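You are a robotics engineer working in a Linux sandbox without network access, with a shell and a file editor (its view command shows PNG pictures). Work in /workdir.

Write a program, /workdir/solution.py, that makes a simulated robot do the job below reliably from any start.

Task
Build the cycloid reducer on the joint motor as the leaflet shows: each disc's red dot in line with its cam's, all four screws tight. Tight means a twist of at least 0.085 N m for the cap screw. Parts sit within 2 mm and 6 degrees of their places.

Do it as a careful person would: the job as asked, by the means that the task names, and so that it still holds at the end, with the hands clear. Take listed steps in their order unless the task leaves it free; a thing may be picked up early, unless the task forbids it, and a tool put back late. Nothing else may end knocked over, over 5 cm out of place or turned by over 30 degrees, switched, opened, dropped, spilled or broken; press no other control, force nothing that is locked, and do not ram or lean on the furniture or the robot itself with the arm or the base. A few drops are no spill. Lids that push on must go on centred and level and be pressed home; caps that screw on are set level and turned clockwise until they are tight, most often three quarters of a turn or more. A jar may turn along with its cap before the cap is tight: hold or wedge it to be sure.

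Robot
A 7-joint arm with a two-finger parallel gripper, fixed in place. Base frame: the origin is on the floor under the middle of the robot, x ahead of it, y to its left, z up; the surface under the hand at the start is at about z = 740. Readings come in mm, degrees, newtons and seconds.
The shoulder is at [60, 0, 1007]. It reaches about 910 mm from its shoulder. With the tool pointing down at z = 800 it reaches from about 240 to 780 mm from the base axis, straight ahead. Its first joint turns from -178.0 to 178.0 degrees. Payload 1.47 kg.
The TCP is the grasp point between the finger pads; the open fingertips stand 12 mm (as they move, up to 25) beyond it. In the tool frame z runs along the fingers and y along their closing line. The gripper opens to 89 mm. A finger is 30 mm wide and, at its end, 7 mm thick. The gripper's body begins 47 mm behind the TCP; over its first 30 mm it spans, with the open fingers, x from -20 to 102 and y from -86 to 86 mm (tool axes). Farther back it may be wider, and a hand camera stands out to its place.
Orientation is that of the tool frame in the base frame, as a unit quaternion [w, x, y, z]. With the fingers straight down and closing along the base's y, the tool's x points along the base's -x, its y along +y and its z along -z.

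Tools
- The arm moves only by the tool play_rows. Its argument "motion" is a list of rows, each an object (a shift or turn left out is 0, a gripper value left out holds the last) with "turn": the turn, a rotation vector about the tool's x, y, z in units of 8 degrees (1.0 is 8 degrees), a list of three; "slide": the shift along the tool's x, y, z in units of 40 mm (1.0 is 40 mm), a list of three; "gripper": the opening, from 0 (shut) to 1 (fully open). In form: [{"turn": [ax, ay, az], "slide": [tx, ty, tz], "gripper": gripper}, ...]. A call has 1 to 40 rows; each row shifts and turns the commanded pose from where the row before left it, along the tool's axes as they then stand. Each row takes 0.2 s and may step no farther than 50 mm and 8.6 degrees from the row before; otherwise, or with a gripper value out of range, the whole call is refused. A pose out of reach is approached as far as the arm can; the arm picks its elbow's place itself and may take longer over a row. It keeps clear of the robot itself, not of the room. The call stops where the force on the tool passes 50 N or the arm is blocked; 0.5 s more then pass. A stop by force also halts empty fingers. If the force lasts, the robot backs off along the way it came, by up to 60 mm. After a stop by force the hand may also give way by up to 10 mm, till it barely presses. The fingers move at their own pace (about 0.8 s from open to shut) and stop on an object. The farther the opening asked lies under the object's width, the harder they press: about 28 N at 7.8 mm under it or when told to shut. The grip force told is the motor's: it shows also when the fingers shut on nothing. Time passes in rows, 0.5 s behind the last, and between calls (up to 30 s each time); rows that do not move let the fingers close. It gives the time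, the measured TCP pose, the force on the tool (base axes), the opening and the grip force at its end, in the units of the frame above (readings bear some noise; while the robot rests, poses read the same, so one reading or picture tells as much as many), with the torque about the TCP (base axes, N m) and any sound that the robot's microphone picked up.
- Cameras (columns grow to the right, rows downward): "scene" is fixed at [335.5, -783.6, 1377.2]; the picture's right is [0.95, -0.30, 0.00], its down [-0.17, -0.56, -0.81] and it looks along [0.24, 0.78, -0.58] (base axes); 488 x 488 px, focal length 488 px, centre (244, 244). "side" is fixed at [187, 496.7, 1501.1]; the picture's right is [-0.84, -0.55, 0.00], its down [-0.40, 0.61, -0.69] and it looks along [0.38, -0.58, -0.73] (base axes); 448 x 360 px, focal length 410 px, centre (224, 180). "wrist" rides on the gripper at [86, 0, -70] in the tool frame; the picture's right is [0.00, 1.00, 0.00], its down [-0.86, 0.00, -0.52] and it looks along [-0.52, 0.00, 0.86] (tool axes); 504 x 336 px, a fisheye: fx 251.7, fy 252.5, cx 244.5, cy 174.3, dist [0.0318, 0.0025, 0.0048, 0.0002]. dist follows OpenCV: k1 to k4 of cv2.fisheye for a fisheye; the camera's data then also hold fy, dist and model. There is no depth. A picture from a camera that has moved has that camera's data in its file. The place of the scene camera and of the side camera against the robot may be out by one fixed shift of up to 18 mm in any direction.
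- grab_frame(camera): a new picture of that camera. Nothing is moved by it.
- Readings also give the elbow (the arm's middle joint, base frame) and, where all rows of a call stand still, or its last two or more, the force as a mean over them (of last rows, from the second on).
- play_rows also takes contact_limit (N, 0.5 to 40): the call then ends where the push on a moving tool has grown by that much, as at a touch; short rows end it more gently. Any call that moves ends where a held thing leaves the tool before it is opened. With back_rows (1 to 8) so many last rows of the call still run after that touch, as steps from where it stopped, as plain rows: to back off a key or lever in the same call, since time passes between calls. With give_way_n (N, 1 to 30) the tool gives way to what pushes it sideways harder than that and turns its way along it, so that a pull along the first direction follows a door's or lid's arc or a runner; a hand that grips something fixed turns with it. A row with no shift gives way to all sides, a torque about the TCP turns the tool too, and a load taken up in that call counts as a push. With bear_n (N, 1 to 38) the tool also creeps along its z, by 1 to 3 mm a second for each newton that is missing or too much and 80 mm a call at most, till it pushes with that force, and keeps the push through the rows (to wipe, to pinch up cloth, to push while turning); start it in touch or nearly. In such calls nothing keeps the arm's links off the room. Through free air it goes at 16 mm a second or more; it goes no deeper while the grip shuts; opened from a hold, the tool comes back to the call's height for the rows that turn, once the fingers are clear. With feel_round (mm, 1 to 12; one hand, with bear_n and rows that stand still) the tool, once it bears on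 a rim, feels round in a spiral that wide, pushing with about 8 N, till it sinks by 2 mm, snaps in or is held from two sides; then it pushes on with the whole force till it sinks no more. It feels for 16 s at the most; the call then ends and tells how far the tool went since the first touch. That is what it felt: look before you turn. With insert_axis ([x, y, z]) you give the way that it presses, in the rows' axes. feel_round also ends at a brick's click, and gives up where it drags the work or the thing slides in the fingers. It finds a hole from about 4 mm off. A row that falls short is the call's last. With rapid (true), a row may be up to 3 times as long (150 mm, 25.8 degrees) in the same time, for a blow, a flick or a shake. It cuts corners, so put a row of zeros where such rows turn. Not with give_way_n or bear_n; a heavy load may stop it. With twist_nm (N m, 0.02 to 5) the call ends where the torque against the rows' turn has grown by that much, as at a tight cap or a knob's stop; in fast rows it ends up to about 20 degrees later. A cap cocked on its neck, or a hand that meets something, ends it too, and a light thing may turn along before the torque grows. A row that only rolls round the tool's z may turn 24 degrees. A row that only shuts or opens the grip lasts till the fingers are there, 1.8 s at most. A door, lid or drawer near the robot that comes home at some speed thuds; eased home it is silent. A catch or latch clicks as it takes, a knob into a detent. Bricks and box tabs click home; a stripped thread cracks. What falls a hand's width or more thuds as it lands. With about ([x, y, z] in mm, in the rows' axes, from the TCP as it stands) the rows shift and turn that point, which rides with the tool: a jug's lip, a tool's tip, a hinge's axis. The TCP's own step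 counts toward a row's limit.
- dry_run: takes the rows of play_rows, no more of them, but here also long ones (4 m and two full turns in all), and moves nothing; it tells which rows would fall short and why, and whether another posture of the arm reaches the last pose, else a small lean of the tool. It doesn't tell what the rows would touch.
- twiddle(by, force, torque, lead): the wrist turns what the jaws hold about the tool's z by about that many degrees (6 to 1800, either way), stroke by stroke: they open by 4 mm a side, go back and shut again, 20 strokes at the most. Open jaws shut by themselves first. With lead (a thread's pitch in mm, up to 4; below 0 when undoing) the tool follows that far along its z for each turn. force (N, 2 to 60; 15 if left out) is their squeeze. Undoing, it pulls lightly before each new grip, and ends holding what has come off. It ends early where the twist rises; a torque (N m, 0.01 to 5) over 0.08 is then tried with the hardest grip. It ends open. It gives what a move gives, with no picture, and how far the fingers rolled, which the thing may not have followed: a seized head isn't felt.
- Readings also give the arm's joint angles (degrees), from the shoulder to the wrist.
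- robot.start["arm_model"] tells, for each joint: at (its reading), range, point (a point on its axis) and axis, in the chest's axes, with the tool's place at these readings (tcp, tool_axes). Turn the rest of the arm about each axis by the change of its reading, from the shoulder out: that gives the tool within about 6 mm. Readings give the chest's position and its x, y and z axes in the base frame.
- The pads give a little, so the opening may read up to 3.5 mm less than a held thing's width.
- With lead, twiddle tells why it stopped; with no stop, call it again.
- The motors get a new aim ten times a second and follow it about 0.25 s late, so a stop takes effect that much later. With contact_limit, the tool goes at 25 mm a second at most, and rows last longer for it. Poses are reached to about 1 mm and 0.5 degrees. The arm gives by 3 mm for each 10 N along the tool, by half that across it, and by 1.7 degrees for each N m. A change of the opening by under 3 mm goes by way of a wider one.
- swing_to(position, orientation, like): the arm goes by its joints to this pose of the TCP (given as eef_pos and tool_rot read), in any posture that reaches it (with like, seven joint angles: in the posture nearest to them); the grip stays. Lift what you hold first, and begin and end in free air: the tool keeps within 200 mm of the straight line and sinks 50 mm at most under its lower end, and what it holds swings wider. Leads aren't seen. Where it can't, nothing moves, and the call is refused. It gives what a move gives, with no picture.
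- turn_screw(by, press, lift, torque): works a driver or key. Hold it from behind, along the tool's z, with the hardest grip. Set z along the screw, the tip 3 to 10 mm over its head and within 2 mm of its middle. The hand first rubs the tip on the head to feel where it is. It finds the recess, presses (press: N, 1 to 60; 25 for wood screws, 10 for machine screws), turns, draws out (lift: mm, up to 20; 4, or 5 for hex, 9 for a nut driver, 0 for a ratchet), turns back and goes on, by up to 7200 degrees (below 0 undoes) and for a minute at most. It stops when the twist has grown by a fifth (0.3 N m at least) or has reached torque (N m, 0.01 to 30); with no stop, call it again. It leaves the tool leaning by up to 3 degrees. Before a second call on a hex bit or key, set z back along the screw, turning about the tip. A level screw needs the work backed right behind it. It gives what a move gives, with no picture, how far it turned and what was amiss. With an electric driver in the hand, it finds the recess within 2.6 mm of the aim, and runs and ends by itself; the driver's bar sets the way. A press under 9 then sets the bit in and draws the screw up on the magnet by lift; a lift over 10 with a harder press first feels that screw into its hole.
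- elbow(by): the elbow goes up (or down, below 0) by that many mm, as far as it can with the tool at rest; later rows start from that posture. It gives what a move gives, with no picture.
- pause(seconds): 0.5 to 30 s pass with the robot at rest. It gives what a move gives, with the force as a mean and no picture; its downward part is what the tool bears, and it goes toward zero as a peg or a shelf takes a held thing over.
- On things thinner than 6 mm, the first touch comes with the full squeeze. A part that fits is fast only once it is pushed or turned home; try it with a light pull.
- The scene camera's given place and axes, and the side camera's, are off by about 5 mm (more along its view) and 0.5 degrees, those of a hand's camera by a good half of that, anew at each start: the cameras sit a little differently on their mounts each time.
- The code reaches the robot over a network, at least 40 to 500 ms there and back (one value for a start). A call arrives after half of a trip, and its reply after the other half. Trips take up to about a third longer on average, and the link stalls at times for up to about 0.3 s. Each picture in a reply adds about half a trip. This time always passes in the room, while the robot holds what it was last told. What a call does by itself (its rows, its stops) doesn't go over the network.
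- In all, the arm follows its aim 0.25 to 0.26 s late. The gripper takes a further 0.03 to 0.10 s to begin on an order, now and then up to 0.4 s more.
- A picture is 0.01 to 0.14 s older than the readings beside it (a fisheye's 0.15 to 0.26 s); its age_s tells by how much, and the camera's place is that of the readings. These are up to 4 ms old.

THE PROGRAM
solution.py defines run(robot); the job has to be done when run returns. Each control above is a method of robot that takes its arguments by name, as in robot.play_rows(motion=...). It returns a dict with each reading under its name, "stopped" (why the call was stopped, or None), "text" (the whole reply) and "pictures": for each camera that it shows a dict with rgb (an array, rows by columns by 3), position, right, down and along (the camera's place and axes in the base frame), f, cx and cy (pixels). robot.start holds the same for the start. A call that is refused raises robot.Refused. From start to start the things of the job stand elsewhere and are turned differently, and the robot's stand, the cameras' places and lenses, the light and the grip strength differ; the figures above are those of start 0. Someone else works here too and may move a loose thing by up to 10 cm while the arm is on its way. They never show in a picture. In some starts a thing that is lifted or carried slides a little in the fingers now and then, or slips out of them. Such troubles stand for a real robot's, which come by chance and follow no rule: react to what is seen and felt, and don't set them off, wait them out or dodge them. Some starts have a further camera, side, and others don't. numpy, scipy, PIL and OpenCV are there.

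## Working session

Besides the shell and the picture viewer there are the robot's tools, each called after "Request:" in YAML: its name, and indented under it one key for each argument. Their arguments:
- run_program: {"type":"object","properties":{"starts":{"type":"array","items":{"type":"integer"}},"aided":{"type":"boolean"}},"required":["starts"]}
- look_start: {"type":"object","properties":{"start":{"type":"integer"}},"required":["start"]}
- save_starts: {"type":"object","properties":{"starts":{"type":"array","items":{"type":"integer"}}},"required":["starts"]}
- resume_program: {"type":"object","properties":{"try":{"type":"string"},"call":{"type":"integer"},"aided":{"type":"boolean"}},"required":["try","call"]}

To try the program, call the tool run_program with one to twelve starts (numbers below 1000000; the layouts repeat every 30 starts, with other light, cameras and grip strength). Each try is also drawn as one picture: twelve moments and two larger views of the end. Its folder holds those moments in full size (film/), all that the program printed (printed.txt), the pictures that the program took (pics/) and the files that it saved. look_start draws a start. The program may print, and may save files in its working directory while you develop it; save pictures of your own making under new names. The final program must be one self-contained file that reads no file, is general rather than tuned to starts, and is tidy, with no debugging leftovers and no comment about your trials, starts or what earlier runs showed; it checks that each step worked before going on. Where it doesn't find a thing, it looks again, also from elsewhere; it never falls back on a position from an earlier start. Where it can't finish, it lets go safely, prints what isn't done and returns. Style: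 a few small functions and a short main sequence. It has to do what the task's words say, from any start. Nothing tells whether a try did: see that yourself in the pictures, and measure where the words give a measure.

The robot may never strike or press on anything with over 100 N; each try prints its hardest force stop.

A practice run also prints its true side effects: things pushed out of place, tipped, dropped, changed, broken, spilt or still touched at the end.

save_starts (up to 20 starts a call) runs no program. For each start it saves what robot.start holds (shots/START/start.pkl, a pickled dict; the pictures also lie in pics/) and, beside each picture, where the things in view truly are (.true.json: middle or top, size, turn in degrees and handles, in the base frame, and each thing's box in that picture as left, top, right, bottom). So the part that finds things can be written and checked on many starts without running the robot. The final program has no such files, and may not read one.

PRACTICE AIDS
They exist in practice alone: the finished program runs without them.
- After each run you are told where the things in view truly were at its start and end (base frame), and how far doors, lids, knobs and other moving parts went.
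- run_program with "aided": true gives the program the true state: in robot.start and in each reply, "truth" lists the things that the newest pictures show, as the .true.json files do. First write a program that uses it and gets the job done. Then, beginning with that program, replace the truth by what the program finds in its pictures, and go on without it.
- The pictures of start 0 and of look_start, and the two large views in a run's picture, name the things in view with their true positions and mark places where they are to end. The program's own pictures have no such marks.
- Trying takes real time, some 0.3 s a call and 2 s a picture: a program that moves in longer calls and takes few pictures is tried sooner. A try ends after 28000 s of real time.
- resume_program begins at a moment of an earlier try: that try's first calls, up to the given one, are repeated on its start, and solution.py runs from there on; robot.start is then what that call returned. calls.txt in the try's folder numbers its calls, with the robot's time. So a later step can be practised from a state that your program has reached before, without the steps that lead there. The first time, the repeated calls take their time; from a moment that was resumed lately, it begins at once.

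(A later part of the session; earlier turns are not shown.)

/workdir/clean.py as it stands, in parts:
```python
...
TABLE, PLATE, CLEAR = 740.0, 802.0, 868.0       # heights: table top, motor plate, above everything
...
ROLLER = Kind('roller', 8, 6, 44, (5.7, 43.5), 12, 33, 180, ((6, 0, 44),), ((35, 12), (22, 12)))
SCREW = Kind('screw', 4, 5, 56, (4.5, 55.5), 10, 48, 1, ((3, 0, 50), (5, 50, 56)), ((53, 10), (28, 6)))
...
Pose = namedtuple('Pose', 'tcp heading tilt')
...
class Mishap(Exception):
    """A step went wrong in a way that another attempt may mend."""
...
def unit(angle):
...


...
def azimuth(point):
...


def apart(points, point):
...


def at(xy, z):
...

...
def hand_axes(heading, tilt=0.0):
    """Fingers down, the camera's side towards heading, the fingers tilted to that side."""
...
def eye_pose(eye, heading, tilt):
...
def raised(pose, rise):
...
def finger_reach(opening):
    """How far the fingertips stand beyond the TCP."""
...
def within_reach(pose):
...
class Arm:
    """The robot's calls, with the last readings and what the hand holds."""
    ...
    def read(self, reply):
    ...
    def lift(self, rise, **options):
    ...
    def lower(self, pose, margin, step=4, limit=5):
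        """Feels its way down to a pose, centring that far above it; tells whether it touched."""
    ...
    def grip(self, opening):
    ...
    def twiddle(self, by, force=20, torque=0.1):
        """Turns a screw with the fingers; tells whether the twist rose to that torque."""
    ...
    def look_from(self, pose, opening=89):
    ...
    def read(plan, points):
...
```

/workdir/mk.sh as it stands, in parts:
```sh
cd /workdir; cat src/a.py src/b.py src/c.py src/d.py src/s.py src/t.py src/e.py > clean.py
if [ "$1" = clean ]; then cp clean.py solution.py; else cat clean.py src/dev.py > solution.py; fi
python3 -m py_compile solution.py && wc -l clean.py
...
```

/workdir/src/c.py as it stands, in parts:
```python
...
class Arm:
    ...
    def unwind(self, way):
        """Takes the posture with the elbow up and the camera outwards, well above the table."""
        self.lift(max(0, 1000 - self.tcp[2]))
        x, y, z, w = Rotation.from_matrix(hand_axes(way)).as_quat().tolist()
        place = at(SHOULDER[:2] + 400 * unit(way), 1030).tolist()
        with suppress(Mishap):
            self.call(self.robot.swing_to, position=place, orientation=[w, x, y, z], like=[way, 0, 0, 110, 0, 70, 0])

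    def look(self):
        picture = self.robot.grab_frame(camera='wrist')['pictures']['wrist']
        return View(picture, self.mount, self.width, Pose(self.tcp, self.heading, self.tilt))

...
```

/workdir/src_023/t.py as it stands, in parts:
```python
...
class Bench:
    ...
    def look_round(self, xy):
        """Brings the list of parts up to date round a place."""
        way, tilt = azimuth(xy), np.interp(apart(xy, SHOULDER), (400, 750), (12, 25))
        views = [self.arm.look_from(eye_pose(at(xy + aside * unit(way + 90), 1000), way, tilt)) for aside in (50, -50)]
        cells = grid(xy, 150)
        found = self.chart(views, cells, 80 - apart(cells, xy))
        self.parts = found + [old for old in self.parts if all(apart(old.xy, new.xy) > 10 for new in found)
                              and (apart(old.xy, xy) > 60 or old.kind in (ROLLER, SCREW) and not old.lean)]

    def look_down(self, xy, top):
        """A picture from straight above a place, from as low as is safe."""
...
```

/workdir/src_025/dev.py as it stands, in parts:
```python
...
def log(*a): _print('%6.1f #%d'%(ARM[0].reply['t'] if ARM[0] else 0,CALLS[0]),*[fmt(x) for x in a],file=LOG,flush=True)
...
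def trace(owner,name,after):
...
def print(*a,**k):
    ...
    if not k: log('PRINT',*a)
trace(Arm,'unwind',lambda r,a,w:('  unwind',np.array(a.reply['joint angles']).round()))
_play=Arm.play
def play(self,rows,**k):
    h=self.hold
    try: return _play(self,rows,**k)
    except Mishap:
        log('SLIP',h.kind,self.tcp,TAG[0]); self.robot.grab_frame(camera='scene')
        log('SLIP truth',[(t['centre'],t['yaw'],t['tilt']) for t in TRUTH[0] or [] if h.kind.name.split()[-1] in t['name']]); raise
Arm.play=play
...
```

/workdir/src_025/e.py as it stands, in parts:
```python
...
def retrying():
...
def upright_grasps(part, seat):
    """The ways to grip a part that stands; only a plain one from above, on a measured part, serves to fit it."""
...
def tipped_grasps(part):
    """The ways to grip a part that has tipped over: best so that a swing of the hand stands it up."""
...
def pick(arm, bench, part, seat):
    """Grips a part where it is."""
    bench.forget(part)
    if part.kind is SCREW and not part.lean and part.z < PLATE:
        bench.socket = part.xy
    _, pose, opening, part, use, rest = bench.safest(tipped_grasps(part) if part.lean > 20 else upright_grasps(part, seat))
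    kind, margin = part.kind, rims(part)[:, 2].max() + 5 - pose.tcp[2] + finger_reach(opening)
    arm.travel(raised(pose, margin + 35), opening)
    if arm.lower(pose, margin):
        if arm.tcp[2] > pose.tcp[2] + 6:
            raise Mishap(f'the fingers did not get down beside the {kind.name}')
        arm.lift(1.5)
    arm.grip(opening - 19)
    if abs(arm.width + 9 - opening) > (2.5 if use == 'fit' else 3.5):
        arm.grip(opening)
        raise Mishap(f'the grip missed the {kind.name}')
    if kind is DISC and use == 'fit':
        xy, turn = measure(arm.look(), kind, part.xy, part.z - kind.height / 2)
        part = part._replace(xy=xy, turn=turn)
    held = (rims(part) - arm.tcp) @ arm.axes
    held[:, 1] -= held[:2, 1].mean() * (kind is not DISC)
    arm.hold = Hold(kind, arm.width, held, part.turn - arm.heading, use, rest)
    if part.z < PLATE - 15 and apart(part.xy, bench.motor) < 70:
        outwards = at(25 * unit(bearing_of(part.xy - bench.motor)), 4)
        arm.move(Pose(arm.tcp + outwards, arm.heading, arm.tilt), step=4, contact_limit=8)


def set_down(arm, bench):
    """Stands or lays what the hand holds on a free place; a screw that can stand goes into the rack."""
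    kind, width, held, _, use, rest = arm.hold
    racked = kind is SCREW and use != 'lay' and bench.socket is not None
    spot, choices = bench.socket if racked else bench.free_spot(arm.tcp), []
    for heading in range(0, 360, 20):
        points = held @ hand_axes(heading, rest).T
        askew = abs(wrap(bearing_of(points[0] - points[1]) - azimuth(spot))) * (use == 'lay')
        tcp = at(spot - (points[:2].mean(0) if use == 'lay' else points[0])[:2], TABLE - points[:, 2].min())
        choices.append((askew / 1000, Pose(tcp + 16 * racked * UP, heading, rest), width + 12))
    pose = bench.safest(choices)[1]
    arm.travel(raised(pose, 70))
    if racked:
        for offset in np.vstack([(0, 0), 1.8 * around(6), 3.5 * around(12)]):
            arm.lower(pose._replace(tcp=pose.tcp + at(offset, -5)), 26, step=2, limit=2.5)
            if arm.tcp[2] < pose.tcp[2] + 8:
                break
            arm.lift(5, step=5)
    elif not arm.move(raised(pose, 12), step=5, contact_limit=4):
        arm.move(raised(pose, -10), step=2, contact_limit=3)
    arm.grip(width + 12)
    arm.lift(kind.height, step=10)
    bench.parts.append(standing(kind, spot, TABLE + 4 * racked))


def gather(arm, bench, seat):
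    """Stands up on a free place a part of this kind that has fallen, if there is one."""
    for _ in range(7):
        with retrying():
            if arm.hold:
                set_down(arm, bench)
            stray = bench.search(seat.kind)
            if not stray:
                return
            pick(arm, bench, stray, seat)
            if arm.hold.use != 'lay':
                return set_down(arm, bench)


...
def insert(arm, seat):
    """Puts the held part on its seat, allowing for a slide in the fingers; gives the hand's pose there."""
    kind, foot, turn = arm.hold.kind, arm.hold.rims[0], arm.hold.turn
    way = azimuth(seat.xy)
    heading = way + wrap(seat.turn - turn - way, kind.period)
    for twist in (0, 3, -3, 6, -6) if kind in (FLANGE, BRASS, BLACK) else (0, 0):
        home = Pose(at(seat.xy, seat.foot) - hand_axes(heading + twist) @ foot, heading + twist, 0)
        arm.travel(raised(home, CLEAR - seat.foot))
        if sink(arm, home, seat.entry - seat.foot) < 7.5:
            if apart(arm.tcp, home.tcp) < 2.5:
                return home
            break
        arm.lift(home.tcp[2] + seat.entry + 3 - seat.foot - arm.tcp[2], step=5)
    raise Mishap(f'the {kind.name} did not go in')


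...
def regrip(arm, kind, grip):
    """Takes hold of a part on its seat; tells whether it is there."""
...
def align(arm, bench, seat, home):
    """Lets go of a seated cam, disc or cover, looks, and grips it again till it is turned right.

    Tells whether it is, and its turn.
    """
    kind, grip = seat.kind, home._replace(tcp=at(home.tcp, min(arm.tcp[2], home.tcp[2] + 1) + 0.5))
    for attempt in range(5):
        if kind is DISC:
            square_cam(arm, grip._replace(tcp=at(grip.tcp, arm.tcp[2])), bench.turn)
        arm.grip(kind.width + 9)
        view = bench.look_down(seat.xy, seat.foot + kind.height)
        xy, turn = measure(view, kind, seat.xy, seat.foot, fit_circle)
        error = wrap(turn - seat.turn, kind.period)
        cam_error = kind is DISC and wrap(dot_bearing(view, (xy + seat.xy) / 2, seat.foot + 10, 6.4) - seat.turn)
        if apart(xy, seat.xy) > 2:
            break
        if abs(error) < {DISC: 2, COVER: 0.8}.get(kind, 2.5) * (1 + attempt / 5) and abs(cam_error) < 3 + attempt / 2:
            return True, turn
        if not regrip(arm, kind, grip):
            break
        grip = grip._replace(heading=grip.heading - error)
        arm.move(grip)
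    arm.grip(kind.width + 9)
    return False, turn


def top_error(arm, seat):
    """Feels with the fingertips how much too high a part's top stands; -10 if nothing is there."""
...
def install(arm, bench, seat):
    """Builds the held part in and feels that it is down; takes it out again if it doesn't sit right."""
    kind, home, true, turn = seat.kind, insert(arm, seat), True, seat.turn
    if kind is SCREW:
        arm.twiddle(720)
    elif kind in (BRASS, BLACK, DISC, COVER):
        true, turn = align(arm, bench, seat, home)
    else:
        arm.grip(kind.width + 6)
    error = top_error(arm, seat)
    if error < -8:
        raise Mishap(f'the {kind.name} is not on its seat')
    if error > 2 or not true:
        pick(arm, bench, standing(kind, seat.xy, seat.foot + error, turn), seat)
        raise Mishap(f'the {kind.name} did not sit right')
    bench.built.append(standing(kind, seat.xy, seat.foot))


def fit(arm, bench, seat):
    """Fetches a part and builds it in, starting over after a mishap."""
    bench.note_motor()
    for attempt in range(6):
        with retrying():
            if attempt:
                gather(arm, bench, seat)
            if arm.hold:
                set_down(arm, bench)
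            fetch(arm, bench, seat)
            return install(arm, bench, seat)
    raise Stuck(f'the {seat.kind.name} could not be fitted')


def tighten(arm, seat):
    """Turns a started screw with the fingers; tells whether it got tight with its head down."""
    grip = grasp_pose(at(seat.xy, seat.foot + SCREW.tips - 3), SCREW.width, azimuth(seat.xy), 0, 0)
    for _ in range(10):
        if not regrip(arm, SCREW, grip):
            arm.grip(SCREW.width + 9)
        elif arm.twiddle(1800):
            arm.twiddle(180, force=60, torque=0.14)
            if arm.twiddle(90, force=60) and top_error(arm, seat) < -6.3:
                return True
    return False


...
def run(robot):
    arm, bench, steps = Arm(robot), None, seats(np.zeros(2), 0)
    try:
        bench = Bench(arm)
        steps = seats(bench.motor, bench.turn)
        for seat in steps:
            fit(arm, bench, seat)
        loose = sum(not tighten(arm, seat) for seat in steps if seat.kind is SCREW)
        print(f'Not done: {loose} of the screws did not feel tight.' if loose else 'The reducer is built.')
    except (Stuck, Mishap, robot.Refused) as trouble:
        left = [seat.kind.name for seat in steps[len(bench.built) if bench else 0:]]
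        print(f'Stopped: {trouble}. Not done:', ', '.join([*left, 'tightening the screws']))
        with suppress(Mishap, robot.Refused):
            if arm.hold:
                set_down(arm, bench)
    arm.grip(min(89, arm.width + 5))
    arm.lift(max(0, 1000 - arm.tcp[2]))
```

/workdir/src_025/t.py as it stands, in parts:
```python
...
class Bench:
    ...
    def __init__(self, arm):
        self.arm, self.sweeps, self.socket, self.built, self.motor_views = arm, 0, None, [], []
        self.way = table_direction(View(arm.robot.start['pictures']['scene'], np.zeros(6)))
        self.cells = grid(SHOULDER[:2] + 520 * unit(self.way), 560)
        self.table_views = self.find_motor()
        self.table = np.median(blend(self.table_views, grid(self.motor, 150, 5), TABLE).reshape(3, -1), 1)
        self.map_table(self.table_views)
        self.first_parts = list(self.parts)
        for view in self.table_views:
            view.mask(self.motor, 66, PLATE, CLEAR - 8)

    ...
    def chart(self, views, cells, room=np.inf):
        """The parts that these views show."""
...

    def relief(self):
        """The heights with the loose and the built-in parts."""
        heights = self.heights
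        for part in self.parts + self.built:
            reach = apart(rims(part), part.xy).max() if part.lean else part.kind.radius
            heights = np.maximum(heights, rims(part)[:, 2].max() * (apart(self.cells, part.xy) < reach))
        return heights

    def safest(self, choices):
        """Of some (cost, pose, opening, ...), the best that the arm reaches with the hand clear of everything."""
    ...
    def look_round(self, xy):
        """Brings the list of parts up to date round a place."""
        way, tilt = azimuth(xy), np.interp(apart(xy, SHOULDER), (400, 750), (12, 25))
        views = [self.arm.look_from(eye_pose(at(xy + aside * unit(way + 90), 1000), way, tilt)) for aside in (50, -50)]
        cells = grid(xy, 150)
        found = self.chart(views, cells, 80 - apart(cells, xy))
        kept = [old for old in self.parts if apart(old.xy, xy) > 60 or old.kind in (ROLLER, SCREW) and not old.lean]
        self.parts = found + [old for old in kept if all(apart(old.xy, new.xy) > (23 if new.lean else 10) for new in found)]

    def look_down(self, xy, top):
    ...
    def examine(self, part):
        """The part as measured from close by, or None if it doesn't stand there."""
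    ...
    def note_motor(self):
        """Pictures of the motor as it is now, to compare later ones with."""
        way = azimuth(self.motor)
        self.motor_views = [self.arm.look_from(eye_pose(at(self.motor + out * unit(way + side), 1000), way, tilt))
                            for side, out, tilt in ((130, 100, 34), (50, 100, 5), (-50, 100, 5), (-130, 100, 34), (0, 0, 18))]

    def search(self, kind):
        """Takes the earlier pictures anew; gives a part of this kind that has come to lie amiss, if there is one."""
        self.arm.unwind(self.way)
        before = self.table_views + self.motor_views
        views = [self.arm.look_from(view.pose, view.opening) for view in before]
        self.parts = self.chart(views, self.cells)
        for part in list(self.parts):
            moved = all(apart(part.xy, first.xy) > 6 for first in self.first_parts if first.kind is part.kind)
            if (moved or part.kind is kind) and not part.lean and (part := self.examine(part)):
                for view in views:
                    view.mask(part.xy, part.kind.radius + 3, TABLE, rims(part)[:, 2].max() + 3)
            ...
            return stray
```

```bash
cd /workdir && python3 - <<'P'
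def sub(f,a,b):
    s=open(f).read(); assert s.count(a)==1,(f,a,s.count(a)); open(f,'w').write(s.replace(a,b))
t='src/t.py'; e='src/e.py'
sub(t,"""        self.arm, self.sweeps, self.socket, self.built, self.motor_views = arm, 0, None, [], []
""","""        self.arm, self.sweeps, self.socket, self.built, self.motor_views, self.felt = arm, 0, None, [], [], TABLE
""")
sub(t,"""    def relief(self):
        \"\"\"The heights with the loose and the built-in parts.\"\"\"
        heights = self.heights
""","""    def note_touch(self):
        \"\"\"Marks as in the way what the fingertips have come down on.\"\"\"
        arm = self.arm
        for side in (-1, 1):
            tip = arm.tcp + arm.axes @ [0, side * (arm.width / 2 + 3), finger_reach(arm.width)]
            self.felt = np.maximum(self.felt, tip[2] * (apart(self.cells, tip) < 8))

    def relief(self):
        \"\"\"The heights with the loose and the built-in parts.\"\"\"
        heights = np.maximum(self.heights, self.felt)
""")
sub(t,"""        kept = [old for old in self.parts if apart(old.xy, xy) > 60 or old.kind in (ROLLER, SCREW) and not old.lean]
        self.parts = found + [old for old in kept if all(apart(old.xy, new.xy) > (23 if new.lean else 10) for new in found)]
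""","""        self.parts = found + [old for old in self.parts
                              if apart(old.xy, xy) > 60 or old.kind in (ROLLER, SCREW) and not old.lean
                              if all(apart(old.xy, new.xy) > (23 if new.lean else 10) for new in found)]
""")
sub(t,"""        way = azimuth(self.motor)
        self.motor_views = [self.arm.look_from(eye_pose(at(self.motor + out * unit(way + side), 1000), way, tilt))
                            for side, out, tilt in ((130, 100, 34), (50, 100, 5), (-50, 100, 5), (-130, 100, 34), (0, 0, 18))]
""","""        way, places = azimuth(self.motor), ((130, 100, 34), (50, 100, 5), (-50, 100, 5), (-130, 100, 34), (0, 0, 18))
        self.motor_views = [self.arm.look_from(eye_pose(at(self.motor + out * unit(way + side), 1000), way, tilt))
                            for side, out, tilt in places]
""")
sub(t,"""        self.parts = self.chart(views, self.cells)
        for part in list(self.parts):
            moved = all(apart(part.xy, first.xy) > 6 for first in self.first_parts if first.kind is part.kind)
            if (moved or part.kind is kind) and not part.lean and (part := self.examine(part)):
""","""        found = self.chart(views, self.cells)
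        missed = [old for old in self.parts if not old.lean and all(new.lean or apart(old.xy, new.xy) > 10 for new in found)]
        self.parts = found + missed
        for part in found + missed:
            moved = all(apart(part.xy, first.xy) > 6 for first in self.first_parts if first.kind is part.kind)
            doubtful = moved or part.kind is kind or any(part is old for old in missed)
            if doubtful and not part.lean and (part := self.examine(part)):
""")
sub(e,"""    _, pose, opening, part, use, rest = bench.safest(tipped_grasps(part) if part.lean > 20 else upright_grasps(part, seat))
""","""    grasps = tipped_grasps(part) if part.lean > 20 else upright_grasps(part, seat)
    _, pose, opening, part, use, rest = bench.safest(grasps)
""")
sub(e,"""        if arm.tcp[2] > pose.tcp[2] + 6:
            raise""","""        if arm.tcp[2] > pose.tcp[2] + 6:
            bench.note_touch()
            raise""")
sub(e,"""    elif not arm.move(raised(pose, 12), step=5, contact_limit=4):
        arm.move(raised(pose, -10), step=2, contact_limit=3)
""","""    elif not arm.lower(raised(pose, -55), 67, step=2, limit=3):
        raise Mishap(f'the {kind.name} did not reach the table')
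""")
sub(e,"apart(arm.tcp, home.tcp) < 2.5:","apart(arm.tcp, home.tcp) < 3.5:")
sub(e,"        if apart(xy, seat.xy) > 2:\n","        if apart(xy, seat.xy) > 3:\n")
sub(e,"""    error = top_error(arm, seat)
    if error < -8:""","""    error = top_error(arm, seat)
    if not -8 < error < 2:
        error = top_error(arm, seat)
    if error < -8:""")
sub(e,"""    bench.note_motor()
    for attempt""","""    bench.felt = TABLE
    bench.note_motor()
    for attempt""")
sub(e,"""        if not regrip(arm, SCREW, grip):
            arm.grip(SCREW.width + 9)
        elif arm.twiddle(1800):
            arm.twiddle(180, force=60, torque=0.14)
            if arm.twiddle(90, force=60) and top_error(arm, seat) < -6.3:
                return True
""","""        with retrying():
            if not regrip(arm, SCREW, grip):
                arm.grip(SCREW.width + 9)
            elif arm.twiddle(1800):
                arm.twiddle(180, force=60, torque=0.14)
                if arm.twiddle(90, force=60) and top_error(arm, seat) < -6.3:
                    return True
""")
sub(e,"""    except (Stuck, Mishap, robot.Refused) as trouble:""","""    except (Stuck, Mishap) as trouble:""")
sub(e,"""        with suppress(Mishap, robot.Refused):
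            if arm.hold:
                set_down(arm, bench)
    arm.grip(min(89, arm.width + 5))
    arm.lift(max(0, 1000 - arm.tcp[2]))""","""        with suppress(Mishap):
            if arm.hold:
                set_down(arm, bench)
    with suppress(Mishap):
        arm.grip(arm.width + 5)
        arm.lift(max(0, 1000 - arm.tcp[2]))""")
d='src/dev.py'
sub(d,"log('SLIP',h.kind,self.tcp,TAG[0]); self","log('SLIP',h and h.kind,self.tcp,TAG[0],'w',self.width,'asked',self.squeeze); self")
sub(d,"        log('SLIP truth',[(t['centre'],t['yaw'],t['tilt']) for t in TRUTH[0] or [] if h.kind.name.split()[-1] in t['name']]); raise","        raise")
sub(d,"trace(Arm,'unwind',lambda r,a,w:('  unwind',np.array(a.reply['joint angles']).round()))","""trace(Arm,'unwind',lambda r,a,w:('  unwind',np.array(a.reply['joint angles']).round(),'HOLD'*bool(a.hold)))
_move=Arm.move
def move(self,pose,*a,**k):
    r=_move(self,pose,*a,**k)
    if not r and np.linalg.norm(self.tcp-within_reach(pose).tcp)>8: log('  SHORT',self.tcp,pose,np.array(self.reply['joint angles']).round(),TAG[0])
    return r
Arm.move=move
trace(Bench,'note_touch',lambda r,b:('  bump',b.arm.tcp))""")
P
sh mk.sh; awk 'length>120{print NR": "length": "$0}' clean.py
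```

```text
1128 clean.py
809: 125:         missed = [old for old in self.parts if not old.lean and all(new.lean or apart(old.xy, new.xy) > 10 for new in found)]
```

```bash
cd /workdir && python3 - <<'P'
def sub(f,a,b):
    s=open(f).read(); assert s.count(a)==1,(f,a,s.count(a)); open(f,'w').write(s.replace(a,b))
sub('src/t.py',"""        missed = [old for old in self.parts if not old.lean and all(new.lean or apart(old.xy, new.xy) > 10 for new in found)]
""","""        missed = [old for old in self.parts
                  if not old.lean and all(new.lean or apart(old.xy, new.xy) > 10 for new in found)]
""")
P
sh mk.sh; python3 - <<'P'
# offline check of move(): rows stay within the limits, also from a skewed hand
exec(open('/workdir/clean.py').read())
class R:
    Refused=RuntimeError
    def __init__(s,ax,tcp): s.ax,s.tcp=ax,tcp; s.start=s.rep(); s.worst=0
    def rep(s):
        x,y,z,w=Rotation.from_matrix(s.ax).as_quat(); return dict(tool_rot=[w,x,y,z],eef_pos=s.tcp,grip_width=50,stopped=None,**{'joint angles':[0]*7})
    def play_rows(s,motion,**k):
        for r in motion:
            t=np.array(r.get('turn',[0,0,0]))*8; s.worst=max(s.worst,np.linalg.norm(t))
            s.tcp=s.tcp+s.ax@np.array(r.get('slide',[0,0,0]))*40; s.ax=s.ax@Rotation.from_rotvec(t,degrees=True).as_matrix()
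        return s.rep()
g=np.random.default_rng(0); W=0;E=0
for i in range(500):
    r=R(hand_axes(g.uniform(-180,180),g.uniform(-42,60))@Rotation.from_rotvec(g.normal(0,g.choice([.3,25]),3),degrees=True).as_matrix(),np.array([450,g.uniform(-200,200),900.]))
    a=Arm(r); p=Pose(np.array([450,g.uniform(-200,200),900.]),g.uniform(-180,180),g.uniform(-42,60)); a.move(p)
    W=max(W,r.worst); E=max(E,abs(r.ax-hand_axes(p.heading,p.tilt)).max(),abs(r.tcp-within_reach(p).tcp).max())
print(W,E)
P
```

```text
1129 clean.py
7.992381493391768 4.831690603168681e-13
```

Request:
run_program:
  starts: [216,219,230,231,232,233,234,235,236,237,238,239]

```text
start 216: the program ran to its end; ended at 2283 s after 1546 calls; force stops 0; side effects: none; picture: runs/026_start216/film.png
truly, at the start (base frame, mm): brass cam middle [264.0, 279.0, 745.0], turned -38.0 degrees; cycloid disc middle [-15.0, 605.0, 745.0], turned 6.0 degrees; black cam middle [528.0, 293.0, 745.0], turned -59.0 degrees; cycloid disc middle [211.0, 571.0, 745.0], turned -138.0 degrees; steel roller middle [259.0, 510.0, 762.0], turned 155.0 degrees; steel roller middle [244.0, 344.0, 762.0], turned 76.0 degrees; steel roller middle [455.0, 325.0, 762.0], turned 159.0 degrees; steel roller middle [303.0, 484.0, 762.0], turned -63.0 degrees; steel roller middle [314.0, 719.0, 762.0], turned -67.0 degrees; steel roller middle [278.0, 317.0, 762.0], turned -152.0 degrees; steel roller middle [267.0, 650.0, 762.0], turned 29.0 degrees; steel roller middle [370.0, 461.0, 762.0], turned 175.0 degrees; output flange middle [340.0, 234.0, 767.0], turned 4.0 degrees; ball bearing middle [412.0, 295.0, 745.0], turned -145.0 degrees; reducer cover middle [492.0, 409.0, 767.0], turned -58.0 degrees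; cap screw middle [503.0, 125.0, 772.0], turned -45.0 degrees
truly, at the end (base frame, mm): brass cam middle [338.0, 379.0, 807.0], turned -45.0 degrees; cycloid disc middle [336.0, 381.0, 818.0], turned 135.0 degrees; black cam middle [336.0, 382.0, 818.0], turned -45.0 degrees; cycloid disc middle [338.0, 380.0, 807.0], turned -46.0 degrees; steel roller middle [312.0, 355.0, 814.0], turned -141.0 degrees; steel roller middle [312.0, 404.0, 814.0], turned 60.0 degrees; steel roller middle [337.0, 345.0, 814.0], turned 120.0 degrees; steel roller middle [362.0, 355.0, 814.0], turned -78.0 degrees; steel roller middle [302.0, 380.0, 814.0], turned -36.0 degrees; steel roller middle [337.0, 415.0, 814.0], turned 149.0 degrees; steel roller middle [362.0, 405.0, 814.0], turned 94.0 degrees; steel roller middle [372.0, 380.0, 814.0], turned -155.0 degrees; output flange middle [337.0, 380.0, 831.0], turned 43.0 degrees; ball bearing middle [337.0, 380.0, 840.0], turned -111.0 degrees; reducer cover middle [337.0, 381.0, 829.0], turned -45.0 degrees; cap screw middle [503.0, 125.0, 772.0], turned -45.0 degrees
Trying again: the disc slipped out of the fingers.
Trying again: the screw slipped out of the fingers.
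Trying again: the grip missed the screw.
Trying again: the screw did not reach the table.
Trying again: the screw did not reach the table.
Trying again: the screw did not reach the table.
Trying again: the screw did not reach the table.
Trying again: the screw did not reach the table.
Trying again: the screw did not reach the table.
Trying again: the screw did not reach the table.
Trying again: the screw did not reach the table.
Trying again: the screw did not reach the table.
Trying again: the screw did not reach the table.
Trying again: the screw did not reach the table.
Trying again: the screw did not reach the table.
Trying again: the screw did not reach the table.
Trying again: the screw did not reach the table.
Trying again: the screw did not reach the table.
Trying again: the screw did not reach the table.
Trying again: the screw did not reach the table.
Trying again: the screw did not reach the table.
Trying again: the screw did not reach the table.
Trying again: the screw did not reach the table.
Trying again: the screw did not reach the table.
Trying again: the screw did not reach the table.
Trying again: the screw did not reach the table.
Trying again: the screw did not reach the table.
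Trying again: the screw did not reach the table.
Trying again: the screw did not reach the table.
Trying again: the screw did not reach the table.
Trying again: the screw did not reach the table.
Trying again: the screw did not reach the table.
Trying again: the screw did not reach the table.
Trying again: the screw did not reach the table.
Trying again: the screw did not reach the table.
Trying again: the screw did not reach the table.
Trying again: the screw did not reach the table.
Trying again: the screw did not reach the table.
Trying again: the screw did not reach the table.
Trying again: the screw did not reach the table.
Trying again: the screw did not reach the table.
Stopped: the screw could not be fitted. Not done: screw, screw, screw, screw, tightening the screws

start 219: the program ran to its end; ended at 5926 s after 2971 calls; force stops 0; side effects: none; picture: runs/026_start219/film.png
truly, at the start (base frame, mm): brass cam middle [499.0, 423.0, 745.0], turned -70.0 degrees; cycloid disc middle [-10.0, 562.0, 745.0], turned -52.0 degrees; black cam middle [327.0, 218.0, 745.0], turned -123.0 degrees; cycloid disc middle [114.0, 609.0, 745.0], turned -3.0 degrees; steel roller middle [119.0, 750.0, 762.0], turned 132.0 degrees; steel roller middle [275.0, 479.0, 762.0], turned 14.0 degrees; steel roller middle [261.0, 301.0, 762.0], turned -104.0 degrees; steel roller middle [303.0, 277.0, 762.0], turned -53.0 degrees; steel roller middle [235.0, 405.0, 762.0], turned -22.0 degrees; steel roller middle [208.0, 365.0, 762.0], turned -47.0 degrees; steel roller middle [256.0, 207.0, 762.0], turned -60.0 degrees; steel roller middle [243.0, 570.0, 762.0], turned 155.0 degrees; output flange middle [398.0, 178.0, 767.0], turned 36.0 degrees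; ball bearing middle [312.0, 592.0, 745.0], turned -22.0 degrees; reducer cover middle [496.0, 255.0, 767.0], turned -17.0 degrees; cap screw middle [503.0, 125.0, 772.0], turned -45.0 degrees
truly, at the end (base frame, mm): brass cam middle [339.0, 379.0, 807.0], turned -45.0 degrees; cycloid disc middle [337.0, 381.0, 818.0], turned 136.0 degrees; black cam middle [336.0, 382.0, 818.0], turned -47.0 degrees; cycloid disc middle [338.0, 379.0, 807.0], turned -45.0 degrees; steel roller middle [372.0, 380.0, 814.0], turned 130.0 degrees; steel roller middle [362.0, 405.0, 814.0], turned 78.0 degrees; steel roller middle [312.0, 404.0, 814.0], turned -119.0 degrees; steel roller middle [312.0, 355.0, 814.0], turned 33.0 degrees; steel roller middle [302.0, 380.0, 814.0], turned -52.0 degrees; steel roller middle [337.0, 415.0, 814.0], turned -94.0 degrees; steel roller middle [337.0, 345.0, 814.0], turned -99.0 degrees; steel roller middle [362.0, 355.0, 814.0], turned -7.0 degrees; output flange middle [337.0, 380.0, 831.0], turned -136.0 degrees; ball bearing middle [337.0, 380.0, 840.0], turned 155.0 degrees; reducer cover middle [338.0, 380.0, 829.0], turned 45.0 degrees; cap screw middle [337.0, 433.0, 823.0], turned -41.0 degrees
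Trying again: the roller slipped out of the fingers.
Trying again: the roller slipped out of the fingers.
Trying again: the flange slipped out of the fingers.
Trying again: the fingers did not get down beside the flange.
Trying again: the fingers did not get down beside the flange.
Trying again: the grip missed the flange.
Trying again: the fingers did not get down beside the flange.
Trying again: the grip missed the flange.
Trying again: the grip missed the flange.
Trying again: no flange was found.
Trying again: the grip missed the flange.
Trying again: the grip missed the flange.
Trying again: the fingers did not get down beside the flange.
Trying again: the grip missed the flange.
Trying again: the fingers did not get down beside the flange.
Trying again: the flange slipped out of the fingers.
Trying again: the fingers did not get down beside the flange.
Trying again: no flange was found.
Trying again: the bearing slipped out of the fingers.
The reducer is built.

start 230: the program ran to its end; ended at 2961 s after 1617 calls; force stops 0; side effects: none; picture: runs/026_start230/film.png
truly, at the start (base frame, mm): brass cam middle [748.0, -162.0, 745.0], turned -58.0 degrees; cycloid disc middle [814.0, -87.0, 745.0], turned 176.0 degrees; black cam middle [790.0, 329.0, 745.0], turned 19.0 degrees; cycloid disc middle [485.0, 120.0, 745.0], turned 80.0 degrees; steel roller middle [606.0, 296.0, 762.0], turned -3.0 degrees; steel roller middle [677.0, 55.0, 762.0], turned 38.0 degrees; steel roller middle [848.0, 112.0, 762.0], turned 92.0 degrees; steel roller middle [757.0, 41.0, 762.0], turned -26.0 degrees; steel roller middle [692.0, 223.0, 762.0], turned 37.0 degrees; steel roller middle [705.0, 112.0, 762.0], turned 144.0 degrees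; steel roller middle [805.0, -7.0, 762.0], turned -143.0 degrees; steel roller middle [756.0, -39.0, 762.0], turned -168.0 degrees; output flange middle [673.0, -183.0, 767.0], turned -102.0 degrees; ball bearing middle [799.0, -237.0, 745.0], turned 48.0 degrees; reducer cover middle [529.0, -78.0, 767.0], turned 88.0 degrees; cap screw middle [594.0, -367.0, 772.0], turned -90.0 degrees
truly, at the end (base frame, mm): 
Trying again: the brass cam slipped out of the fingers.
Trying again: the roller did not go in.
Trying again: the roller slipped out of the fingers.
Trying again: the bearing slipped out of the fingers.
The reducer is built.

start 231: the program ran to its end; ended at 3968 s after 2118 calls; force stops 0; side effects: none; picture: runs/026_start231/film.png
truly, at the start (base frame, mm): brass cam middle [515.0, 581.0, 745.0], turned 141.0 degrees; cycloid disc middle [346.0, 710.0, 745.0], turned -157.0 degrees; black cam middle [245.0, 375.0, 745.0], turned 31.0 degrees; cycloid disc middle [191.0, 729.0, 745.0], turned 43.0 degrees; steel roller middle [271.0, 620.0, 762.0], turned -7.0 degrees; steel roller middle [455.0, 566.0, 762.0], turned -171.0 degrees; steel roller middle [252.0, 558.0, 762.0], turned 161.0 degrees; steel roller middle [310.0, 568.0, 762.0], turned -38.0 degrees; steel roller middle [520.0, 492.0, 762.0], turned 151.0 degrees; steel roller middle [540.0, 393.0, 762.0], turned -134.0 degrees; steel roller middle [349.0, 487.0, 762.0], turned -157.0 degrees; steel roller middle [473.0, 501.0, 762.0], turned 121.0 degrees; output flange middle [594.0, 460.0, 767.0], turned 167.0 degrees; ball bearing middle [344.0, 326.0, 745.0], turned -120.0 degrees; reducer cover middle [676.0, 331.0, 767.0], turned 106.0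 degrees; cap screw middle [609.0, 161.0, 772.0], turned -45.0 degrees
truly, at the end (base frame, mm): brass cam middle [444.0, 414.0, 807.0], turned -45.0 degrees; cycloid disc middle [444.0, 415.0, 807.0], turned -45.0 degrees; black cam middle [442.0, 417.0, 818.0], turned -45.0 degrees; cycloid disc middle [443.0, 416.0, 818.0], turned 134.0 degrees; steel roller middle [419.0, 391.0, 814.0], turned 144.0 degrees; steel roller middle [443.0, 380.0, 814.0], turned 128.0 degrees; steel roller middle [478.0, 415.0, 814.0], turned 177.0 degrees; steel roller middle [468.0, 440.0, 814.0], turned 28.0 degrees; steel roller middle [408.0, 415.0, 814.0], turned -169.0 degrees; steel roller middle [443.0, 450.0, 814.0], turned -172.0 degrees; steel roller middle [468.0, 390.0, 814.0], turned 94.0 degrees; steel roller middle [418.0, 440.0, 814.0], turned 119.0 degrees; output flange middle [443.0, 415.0, 831.0], turned -136.0 degrees; ball bearing middle [444.0, 415.0, 840.0], turned -144.0 degrees; reducer cover middle [443.0, 415.0, 829.0], turned 135.0 degrees; cap screw middle [443.0, 468.0, 823.0], turned -36.0 degrees
Trying again: the brass cam slipped out of the fingers.
Trying again: the roller slipped out of the fingers.
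Trying again: the roller slipped out of the fingers.
Trying again: the roller slipped out of the fingers.
Trying again: the grip missed the roller.
Trying again: the roller slipped out of the fingers.
The reducer is built.

start 232: the program ran to its end; ended at 2129 s after 1052 calls; force stops 0; side effects: none; picture: runs/026_start232/film.png
truly, at the start (base frame, mm): brass cam middle [476.0, 400.0, 745.0], turned 32.0 degrees; cycloid disc middle [253.0, 602.0, 745.0], turned -124.0 degrees; black cam middle [297.0, 542.0, 745.0], turned 123.0 degrees; cycloid disc middle [-31.0, 523.0, 745.0], turned -131.0 degrees; steel roller middle [257.0, 738.0, 762.0], turned 155.0 degrees; steel roller middle [241.0, 315.0, 762.0], turned -119.0 degrees; steel roller middle [325.0, 571.0, 762.0], turned 38.0 degrees; steel roller middle [184.0, 337.0, 762.0], turned 11.0 degrees; steel roller middle [275.0, 274.0, 762.0], turned 36.0 degrees; steel roller middle [393.0, 600.0, 762.0], turned 32.0 degrees; steel roller middle [428.0, 433.0, 762.0], turned 135.0 degrees; steel roller middle [138.0, 357.0, 762.0], turned -71.0 degrees; output flange middle [401.0, 511.0, 767.0], turned -180.0 degrees; ball bearing middle [350.0, 228.0, 745.0], turned 79.0 degrees; reducer cover middle [507.0, 273.0, 767.0], turned -63.0 degrees; cap screw middle [503.0, 125.0, 772.0], turned -45.0 degrees
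truly, at the end (base frame, mm): cycloid disc middle [338.0, 380.0, 807.0], turned -45.0 degrees; cycloid disc middle [337.0, 380.0, 818.0], turned 135.0 degrees; steel roller middle [362.0, 355.0, 814.0], turned -133.0 degrees; steel roller middle [312.0, 405.0, 814.0], turned 13.0 degrees; steel roller middle [337.0, 415.0, 814.0], turned -59.0 degrees; steel roller middle [337.0, 345.0, 814.0], turned -13.0 degrees; steel roller middle [362.0, 405.0, 814.0], turned 106.0 degrees; steel roller middle [313.0, 355.0, 814.0], turned -141.0 degrees; steel roller middle [372.0, 380.0, 814.0], turned -61.0 degrees; output flange middle [337.0, 380.0, 831.0], turned 134.0 degrees; ball bearing middle [338.0, 380.0, 840.0], turned 93.0 degrees; reducer cover middle [338.0, 380.0, 829.0], turned -45.0 degrees; cap screw middle [337.0, 433.0, 823.0], turned -30.0 degrees; cap screw middle [284.0, 380.0, 823.0], turned -25.0 degrees; cap screw middle [390.0, 380.0, 823.0], turned -35.0 degrees; cap screw middle [337.0, 327.0, 823.0], turned -22.0 degrees
The reducer is built.

start 233: the program ran to its end; ended at 3306 s after 1510 calls; force stops 0; side effects: none; picture: runs/026_start233/film.png
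truly, at the start (base frame, mm): brass cam middle [172.0, 778.0, 745.0], turned -36.0 degrees; cycloid disc middle [426.0, 514.0, 745.0], turned -134.0 degrees; black cam middle [388.0, 653.0, 745.0], turned -105.0 degrees; cycloid disc middle [215.0, 644.0, 745.0], turned 70.0 degrees; steel roller middle [281.0, 680.0, 762.0], turned 58.0 degrees; steel roller middle [83.0, 457.0, 762.0], turned 101.0 degrees; steel roller middle [96.0, 667.0, 762.0], turned 152.0 degrees; steel roller middle [523.0, 539.0, 762.0], turned 129.0 degrees; steel roller middle [249.0, 403.0, 762.0], turned 129.0 degrees; steel roller middle [336.0, 202.0, 762.0], turned -68.0 degrees; steel roller middle [409.0, 609.0, 762.0], turned 46.0 degrees; steel roller middle [456.0, 328.0, 762.0], turned 121.0 degrees; output flange middle [150.0, 396.0, 767.0], turned -6.0 degrees; ball bearing middle [285.0, 587.0, 745.0], turned 21.0 degrees; reducer cover middle [548.0, 311.0, 767.0], turned -37.0 degrees; cap screw middle [538.0, 161.0, 772.0], turned -45.0 degrees
truly, at the end (base frame, mm): brass cam middle [374.0, 414.0, 807.0], turned -45.0 degrees; cycloid disc middle [373.0, 415.0, 807.0], turned -44.0 degrees; cycloid disc middle [372.0, 416.0, 818.0], turned 135.0 degrees; steel roller middle [397.0, 390.0, 814.0], turned 42.0 degrees; steel roller middle [373.0, 450.0, 814.0], turned 11.0 degrees; steel roller middle [337.0, 415.0, 814.0], turned 151.0 degrees; steel roller middle [348.0, 440.0, 814.0], turned 125.0 degrees; steel roller middle [408.0, 415.0, 814.0], turned 158.0 degrees; steel roller middle [372.0, 380.0, 814.0], turned -107.0 degrees; steel roller middle [348.0, 391.0, 814.0], turned 123.0 degrees; steel roller middle [398.0, 440.0, 814.0], turned -145.0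 degrees; output flange middle [373.0, 415.0, 831.0], turned 43.0 degrees; ball bearing middle [373.0, 416.0, 840.0], turned 97.0 degrees; reducer cover middle [373.0, 416.0, 829.0], turned -45.0 degrees; cap screw middle [372.0, 468.0, 823.0], turned -38.0 degrees; cap screw middle [372.0, 362.0, 823.0], turned -37.0 degrees
Trying again: the grip missed the black cam.
Trying again: the bearing slipped out of the fingers.
Trying again: the bearing slipped out of the fingers.
The reducer is built.

start 234: the program ran to its end; ended at 2788 s after 1201 calls; force stops 0; side effects: none; picture: runs/026_start234/film.png
truly, at the start (base frame, mm): brass cam middle [375.0, 310.0, 745.0], turned -125.0 degrees; cycloid disc middle [462.0, 551.0, 745.0], turned 121.0 degrees; black cam middle [166.0, 689.0, 745.0], turned 1.0 degrees; cycloid disc middle [266.0, 349.0, 745.0], turned -24.0 degrees; steel roller middle [197.0, 325.0, 762.0], turned 80.0 degrees; steel roller middle [168.0, 421.0, 762.0], turned 7.0 degrees; steel roller middle [300.0, 294.0, 762.0], turned 128.0 degrees; steel roller middle [462.0, 452.0, 762.0], turned -8.0 degrees; steel roller middle [80.0, 460.0, 762.0], turned -108.0 degrees; steel roller middle [52.0, 683.0, 762.0], turned -7.0 degrees; steel roller middle [248.0, 524.0, 762.0], turned -175.0 degrees; steel roller middle [-18.0, 596.0, 762.0], turned 15.0 degrees; output flange middle [359.0, 229.0, 767.0], turned 62.0 degrees; ball bearing middle [291.0, 595.0, 745.0], turned -52.0 degrees; reducer cover middle [580.0, 377.0, 767.0], turned 101.0 degrees; cap screw middle [503.0, 196.0, 772.0], turned -45.0 degrees
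truly, at the end (base frame, mm): cycloid disc middle [337.0, 451.0, 818.0], turned 135.0 degrees; black cam middle [336.0, 452.0, 818.0], turned -45.0 degrees; cycloid disc middle [338.0, 450.0, 807.0], turned -44.0 degrees; steel roller middle [362.0, 475.0, 814.0], turned 61.0 degrees; steel roller middle [313.0, 426.0, 814.0], turned 78.0 degrees; steel roller middle [337.0, 485.0, 814.0], turned 163.0 degrees; steel roller middle [312.0, 475.0, 814.0], turned -52.0 degrees; steel roller middle [372.0, 451.0, 814.0], turned -154.0 degrees; steel roller middle [302.0, 450.0, 814.0], turned 6.0 degrees; output flange middle [337.0, 451.0, 831.0], turned 45.0 degrees; ball bearing middle [338.0, 451.0, 840.0], turned -63.0 degrees; reducer cover middle [338.0, 451.0, 829.0], turned 135.0 degrees; cap screw middle [337.0, 504.0, 823.0], turned -24.0 degrees; cap screw middle [337.0, 398.0, 823.0], turned -39.0 degrees; cap screw middle [390.0, 451.0, 823.0], turned -52.0 degrees; cap screw middle [284.0, 451.0, 823.0], turned -28.0 degrees
The reducer is built.

start 235: the program ran to its end; ended at 2188 s after 1049 calls; force stops 0; side effects: none; picture: runs/026_start235/film.png
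truly, at the start (base frame, mm): brass cam middle [341.0, 552.0, 745.0], turned -16.0 degrees; cycloid disc middle [474.0, 509.0, 745.0], turned -85.0 degrees; black cam middle [267.0, 379.0, 745.0], turned -94.0 degrees; cycloid disc middle [236.0, 704.0, 745.0], turned -83.0 degrees; steel roller middle [281.0, 457.0, 762.0], turned 38.0 degrees; steel roller middle [217.0, 340.0, 762.0], turned -147.0 degrees; steel roller middle [307.0, 643.0, 762.0], turned -22.0 degrees; steel roller middle [252.0, 303.0, 762.0], turned -58.0 degrees; steel roller middle [-8.0, 593.0, 762.0], turned 127.0 degrees; steel roller middle [137.0, 630.0, 762.0], turned -174.0 degrees; steel roller middle [103.0, 455.0, 762.0], turned -82.0 degrees; steel roller middle [29.0, 644.0, 762.0], turned -24.0 degrees; output flange middle [334.0, 315.0, 767.0], turned -64.0 degrees; ball bearing middle [426.0, 287.0, 745.0], turned 48.0 degrees; reducer cover middle [597.0, 340.0, 767.0], turned 12.0 degrees; cap screw middle [538.0, 161.0, 772.0], turned -45.0 degrees
truly, at the end (base frame, mm): cycloid disc middle [372.0, 416.0, 818.0], turned 136.0 degrees; cycloid disc middle [373.0, 415.0, 807.0], turned -45.0 degrees; output flange middle [372.0, 416.0, 831.0], turned -45.0 degrees; ball bearing middle [372.0, 416.0, 840.0], turned 59.0 degrees; reducer cover middle [373.0, 416.0, 829.0], turned 45.0 degrees; cap screw middle [372.0, 468.0, 823.0], turned -32.0 degrees; cap screw middle [373.0, 362.0, 823.0], turned -35.0 degrees; cap screw middle [425.0, 415.0, 823.0], turned -44.0 degrees; cap screw middle [319.0, 415.0, 823.0], turned -30.0 degrees; hex key middle [631.0, 207.0, 798.0], turned 45.0 degrees; leaflet middle [547.0, 685.0, 873.0], turned -42.0 degrees
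The reducer is built.

start 236: the program ran to its end; ended at 2463 s after 1222 calls; force stops 0; side effects: none; picture: runs/026_start236/film.png
truly, at the start (base frame, mm): brass cam middle [371.0, 550.0, 745.0], turned -147.0 degrees; cycloid disc middle [60.0, 528.0, 745.0], turned -1.0 degrees; black cam middle [447.0, 475.0, 745.0], turned 37.0 degrees; cycloid disc middle [220.0, 740.0, 745.0], turned -154.0 degrees; steel roller middle [368.0, 613.0, 762.0], turned -146.0 degrees; steel roller middle [161.0, 384.0, 762.0], turned 170.0 degrees; steel roller middle [483.0, 514.0, 762.0], turned -166.0 degrees; steel roller middle [383.0, 197.0, 762.0], turned 135.0 degrees; steel roller middle [194.0, 651.0, 762.0], turned 148.0 degrees; steel roller middle [167.0, 601.0, 762.0], turned -102.0 degrees; steel roller middle [390.0, 272.0, 762.0], turned 86.0 degrees; steel roller middle [347.0, 294.0, 762.0], turned -133.0 degrees; output flange middle [543.0, 16.0, 767.0], turned -135.0 degrees; ball bearing middle [443.0, 252.0, 745.0], turned 71.0 degrees; reducer cover middle [624.0, 303.0, 767.0], turned -146.0 degrees; cap screw middle [573.0, 125.0, 772.0], turned -45.0 degrees
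truly, at the end (base frame, mm): cycloid disc middle [407.0, 381.0, 818.0], turned 134.0 degrees; cycloid disc middle [408.0, 379.0, 807.0], turned -45.0 degrees; steel roller middle [383.0, 405.0, 814.0], turned -161.0 degrees; steel roller middle [408.0, 415.0, 814.0], turned 79.0 degrees; steel roller middle [408.0, 345.0, 814.0], turned 105.0 degrees; steel roller middle [433.0, 404.0, 814.0], turned -156.0 degrees; steel roller middle [433.0, 355.0, 814.0], turned -140.0 degrees; steel roller middle [373.0, 380.0, 814.0], turned -94.0 degrees; output flange middle [408.0, 380.0, 831.0], turned -46.0 degrees; ball bearing middle [408.0, 380.0, 840.0], turned 90.0 degrees; reducer cover middle [409.0, 380.0, 829.0], turned -136.0 degrees; cap screw middle [355.0, 380.0, 823.0], turned 3.0 degrees; cap screw middle [461.0, 380.0, 823.0], turned -51.0 degrees; cap screw middle [408.0, 327.0, 823.0], turned -40.0 degrees; cap screw middle [408.0, 433.0, 823.0], turned -23.0 degrees; hex key middle [666.0, 171.0, 798.0], turned 45.0 degrees
Trying again: the cover slipped out of the fingers.
The reducer is built.

start 237: the program ran to its end; ended at 3111 s after 1368 calls; force stops 0; side effects: none; picture: runs/026_start237/film.png
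truly, at the start (base frame, mm): brass cam middle [209.0, 505.0, 745.0], turned 36.0 degrees; cycloid disc middle [80.0, 659.0, 745.0], turned -72.0 degrees; black cam middle [300.0, 620.0, 745.0], turned 159.0 degrees; cycloid disc middle [427.0, 519.0, 745.0], turned 63.0 degrees; steel roller middle [280.0, 495.0, 762.0], turned 5.0 degrees; steel roller middle [384.0, 468.0, 762.0], turned 68.0 degrees; steel roller middle [254.0, 442.0, 762.0], turned 160.0 degrees; steel roller middle [106.0, 364.0, 762.0], turned -51.0 degrees; steel roller middle [265.0, 686.0, 762.0], turned -94.0 degrees; steel roller middle [267.0, 225.0, 762.0], turned -83.0 degrees; steel roller middle [192.0, 315.0, 762.0], turned 128.0 degrees; steel roller middle [229.0, 234.0, 762.0], turned 99.0 degrees; output flange middle [486.0, 453.0, 767.0], turned 180.0 degrees; ball bearing middle [653.0, 281.0, 745.0], turned -58.0 degrees; reducer cover middle [472.0, 281.0, 767.0], turned 60.0 degrees; cap screw middle [503.0, 125.0, 772.0], turned -45.0 degrees
truly, at the end (base frame, mm): brass cam middle [338.0, 378.0, 807.0], turned -46.0 degrees; cycloid disc middle [337.0, 380.0, 818.0], turned 135.0 degrees; black cam middle [336.0, 381.0, 818.0], turned -42.0 degrees; cycloid disc middle [338.0, 379.0, 807.0], turned -46.0 degrees; steel roller middle [312.0, 404.0, 814.0], turned -20.0 degrees; steel roller middle [313.0, 355.0, 814.0], turned 144.0 degrees; steel roller middle [362.0, 405.0, 814.0], turned 27.0 degrees; steel roller middle [337.0, 345.0, 814.0], turned -130.0 degrees; steel roller middle [302.0, 380.0, 814.0], turned -65.0 degrees; steel roller middle [372.0, 380.0, 814.0], turned -40.0 degrees; steel roller middle [362.0, 355.0, 814.0], turned 103.0 degrees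; steel roller middle [337.0, 415.0, 814.0], turned 50.0 degrees; output flange middle [337.0, 380.0, 831.0], turned 136.0 degrees; ball bearing middle [337.0, 380.0, 840.0], turned -34.0 degrees; reducer cover middle [338.0, 380.0, 829.0], turned 45.0 degrees; cap screw middle [337.0, 433.0, 823.0], turned -43.0 degrees
Trying again: the roller slipped out of the fingers.
Trying again: the flange slipped out of the fingers.
Trying again: the cover slipped out of the fingers.
The reducer is built.

start 238: the program ran to its end; ended at 2328 s after 1235 calls; force stops 0; side effects: none; picture: runs/026_start238/film.png
truly, at the start (base frame, mm): brass cam middle [274.0, 669.0, 745.0], turned 72.0 degrees; cycloid disc middle [87.0, 605.0, 745.0], turned 145.0 degrees; black cam middle [557.0, 424.0, 745.0], turned -115.0 degrees; cycloid disc middle [358.0, 335.0, 745.0], turned -112.0 degrees; steel roller middle [264.0, 741.0, 762.0], turned 6.0 degrees; steel roller middle [435.0, 284.0, 762.0], turned 145.0 degrees; steel roller middle [396.0, 666.0, 762.0], turned -137.0 degrees; steel roller middle [400.0, 578.0, 762.0], turned -31.0 degrees; steel roller middle [357.0, 487.0, 762.0], turned -167.0 degrees; steel roller middle [459.0, 524.0, 762.0], turned 50.0 degrees; steel roller middle [309.0, 714.0, 762.0], turned 171.0 degrees; steel roller middle [369.0, 712.0, 762.0], turned -8.0 degrees; output flange middle [413.0, 227.0, 767.0], turned -23.0 degrees; ball bearing middle [590.0, 295.0, 745.0], turned -160.0 degrees; reducer cover middle [682.0, 362.0, 767.0], turned 41.0 degrees; cap screw middle [609.0, 161.0, 772.0], turned -45.0 degrees
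truly, at the end (base frame, mm): brass cam middle [444.0, 414.0, 807.0], turned -45.0 degrees; cycloid disc middle [442.0, 416.0, 818.0], turned 136.0 degrees; cycloid disc middle [444.0, 415.0, 807.0], turned -44.0 degrees; steel roller middle [468.0, 440.0, 814.0], turned 61.0 degrees; steel roller middle [418.0, 440.0, 814.0], turned 149.0 degrees; steel roller middle [408.0, 415.0, 814.0], turned -118.0 degrees; steel roller middle [443.0, 380.0, 814.0], turned -91.0 degrees; steel roller middle [443.0, 450.0, 814.0], turned 134.0 degrees; steel roller middle [468.0, 390.0, 814.0], turned 44.0 degrees; steel roller middle [418.0, 391.0, 814.0], turned -135.0 degrees; steel roller middle [478.0, 415.0, 814.0], turned 2.0 degrees; output flange middle [443.0, 415.0, 831.0], turned -45.0 degrees; ball bearing middle [443.0, 415.0, 840.0], turned -143.0 degrees; reducer cover middle [443.0, 415.0, 829.0], turned 45.0 degrees; cap screw middle [443.0, 468.0, 823.0], turned -40.0 degrees; cap screw middle [443.0, 362.0, 823.0], turned -40.0 degrees
Trying again: the grip missed the brass cam.
The reducer is built.

start 239: the program ran to its end; ended at 2227 s after 1052 calls; force stops 0; side effects: none; picture: runs/026_start239/film.png
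truly, at the start (base frame, mm): brass cam middle [520.0, -122.0, 745.0], turned 119.0 degrees; cycloid disc middle [533.0, -16.0, 745.0], turned 78.0 degrees; black cam middle [698.0, 31.0, 745.0], turned 46.0 degrees; cycloid disc middle [718.0, 197.0, 745.0], turned -60.0 degrees; steel roller middle [701.0, 271.0, 762.0], turned 87.0 degrees; steel roller middle [698.0, 82.0, 762.0], turned -52.0 degrees; steel roller middle [565.0, -147.0, 762.0], turned 129.0 degrees; steel roller middle [749.0, 3.0, 762.0], turned 23.0 degrees; steel roller middle [471.0, 172.0, 762.0], turned 118.0 degrees; steel roller middle [509.0, 178.0, 762.0], turned -157.0 degrees; steel roller middle [605.0, -163.0, 762.0], turned -17.0 degrees; steel roller middle [495.0, 89.0, 762.0], turned -24.0 degrees; output flange middle [561.0, -235.0, 767.0], turned -75.0 degrees; ball bearing middle [823.0, 3.0, 745.0], turned 165.0 degrees; reducer cover middle [737.0, -214.0, 767.0], turned 62.0 degrees; cap screw middle [594.0, -367.0, 772.0], turned -90.0 degrees
truly, at the end (base frame, mm): brass cam middle [657.0, -72.0, 807.0], turned -90.0 degrees; cycloid disc middle [657.0, -69.0, 818.0], turned 89.0 degrees; black cam middle [657.0, -68.0, 818.0], turned -91.0 degrees; cycloid disc middle [657.0, -71.0, 807.0], turned -88.0 degrees; steel roller middle [622.0, -70.0, 814.0], turned -24.0 degrees; steel roller middle [657.0, -105.0, 814.0], turned -62.0 degrees; steel roller middle [682.0, -95.0, 814.0], turned -166.0 degrees; steel roller middle [657.0, -35.0, 814.0], turned 23.0 degrees; steel roller middle [632.0, -95.0, 814.0], turned 54.0 degrees; steel roller middle [682.0, -45.0, 814.0], turned 139.0 degrees; steel roller middle [632.0, -45.0, 814.0], turned 49.0 degrees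; steel roller middle [692.0, -70.0, 814.0], turned -125.0 degrees; output flange middle [657.0, -70.0, 831.0], turned -90.0 degrees; ball bearing middle [658.0, -70.0, 840.0], turned 158.0 degrees; reducer cover middle [658.0, -70.0, 829.0], turned 90.0 degrees; cap screw middle [694.0, -108.0, 823.0], turned -90.0 degrees
The reducer is built.
```

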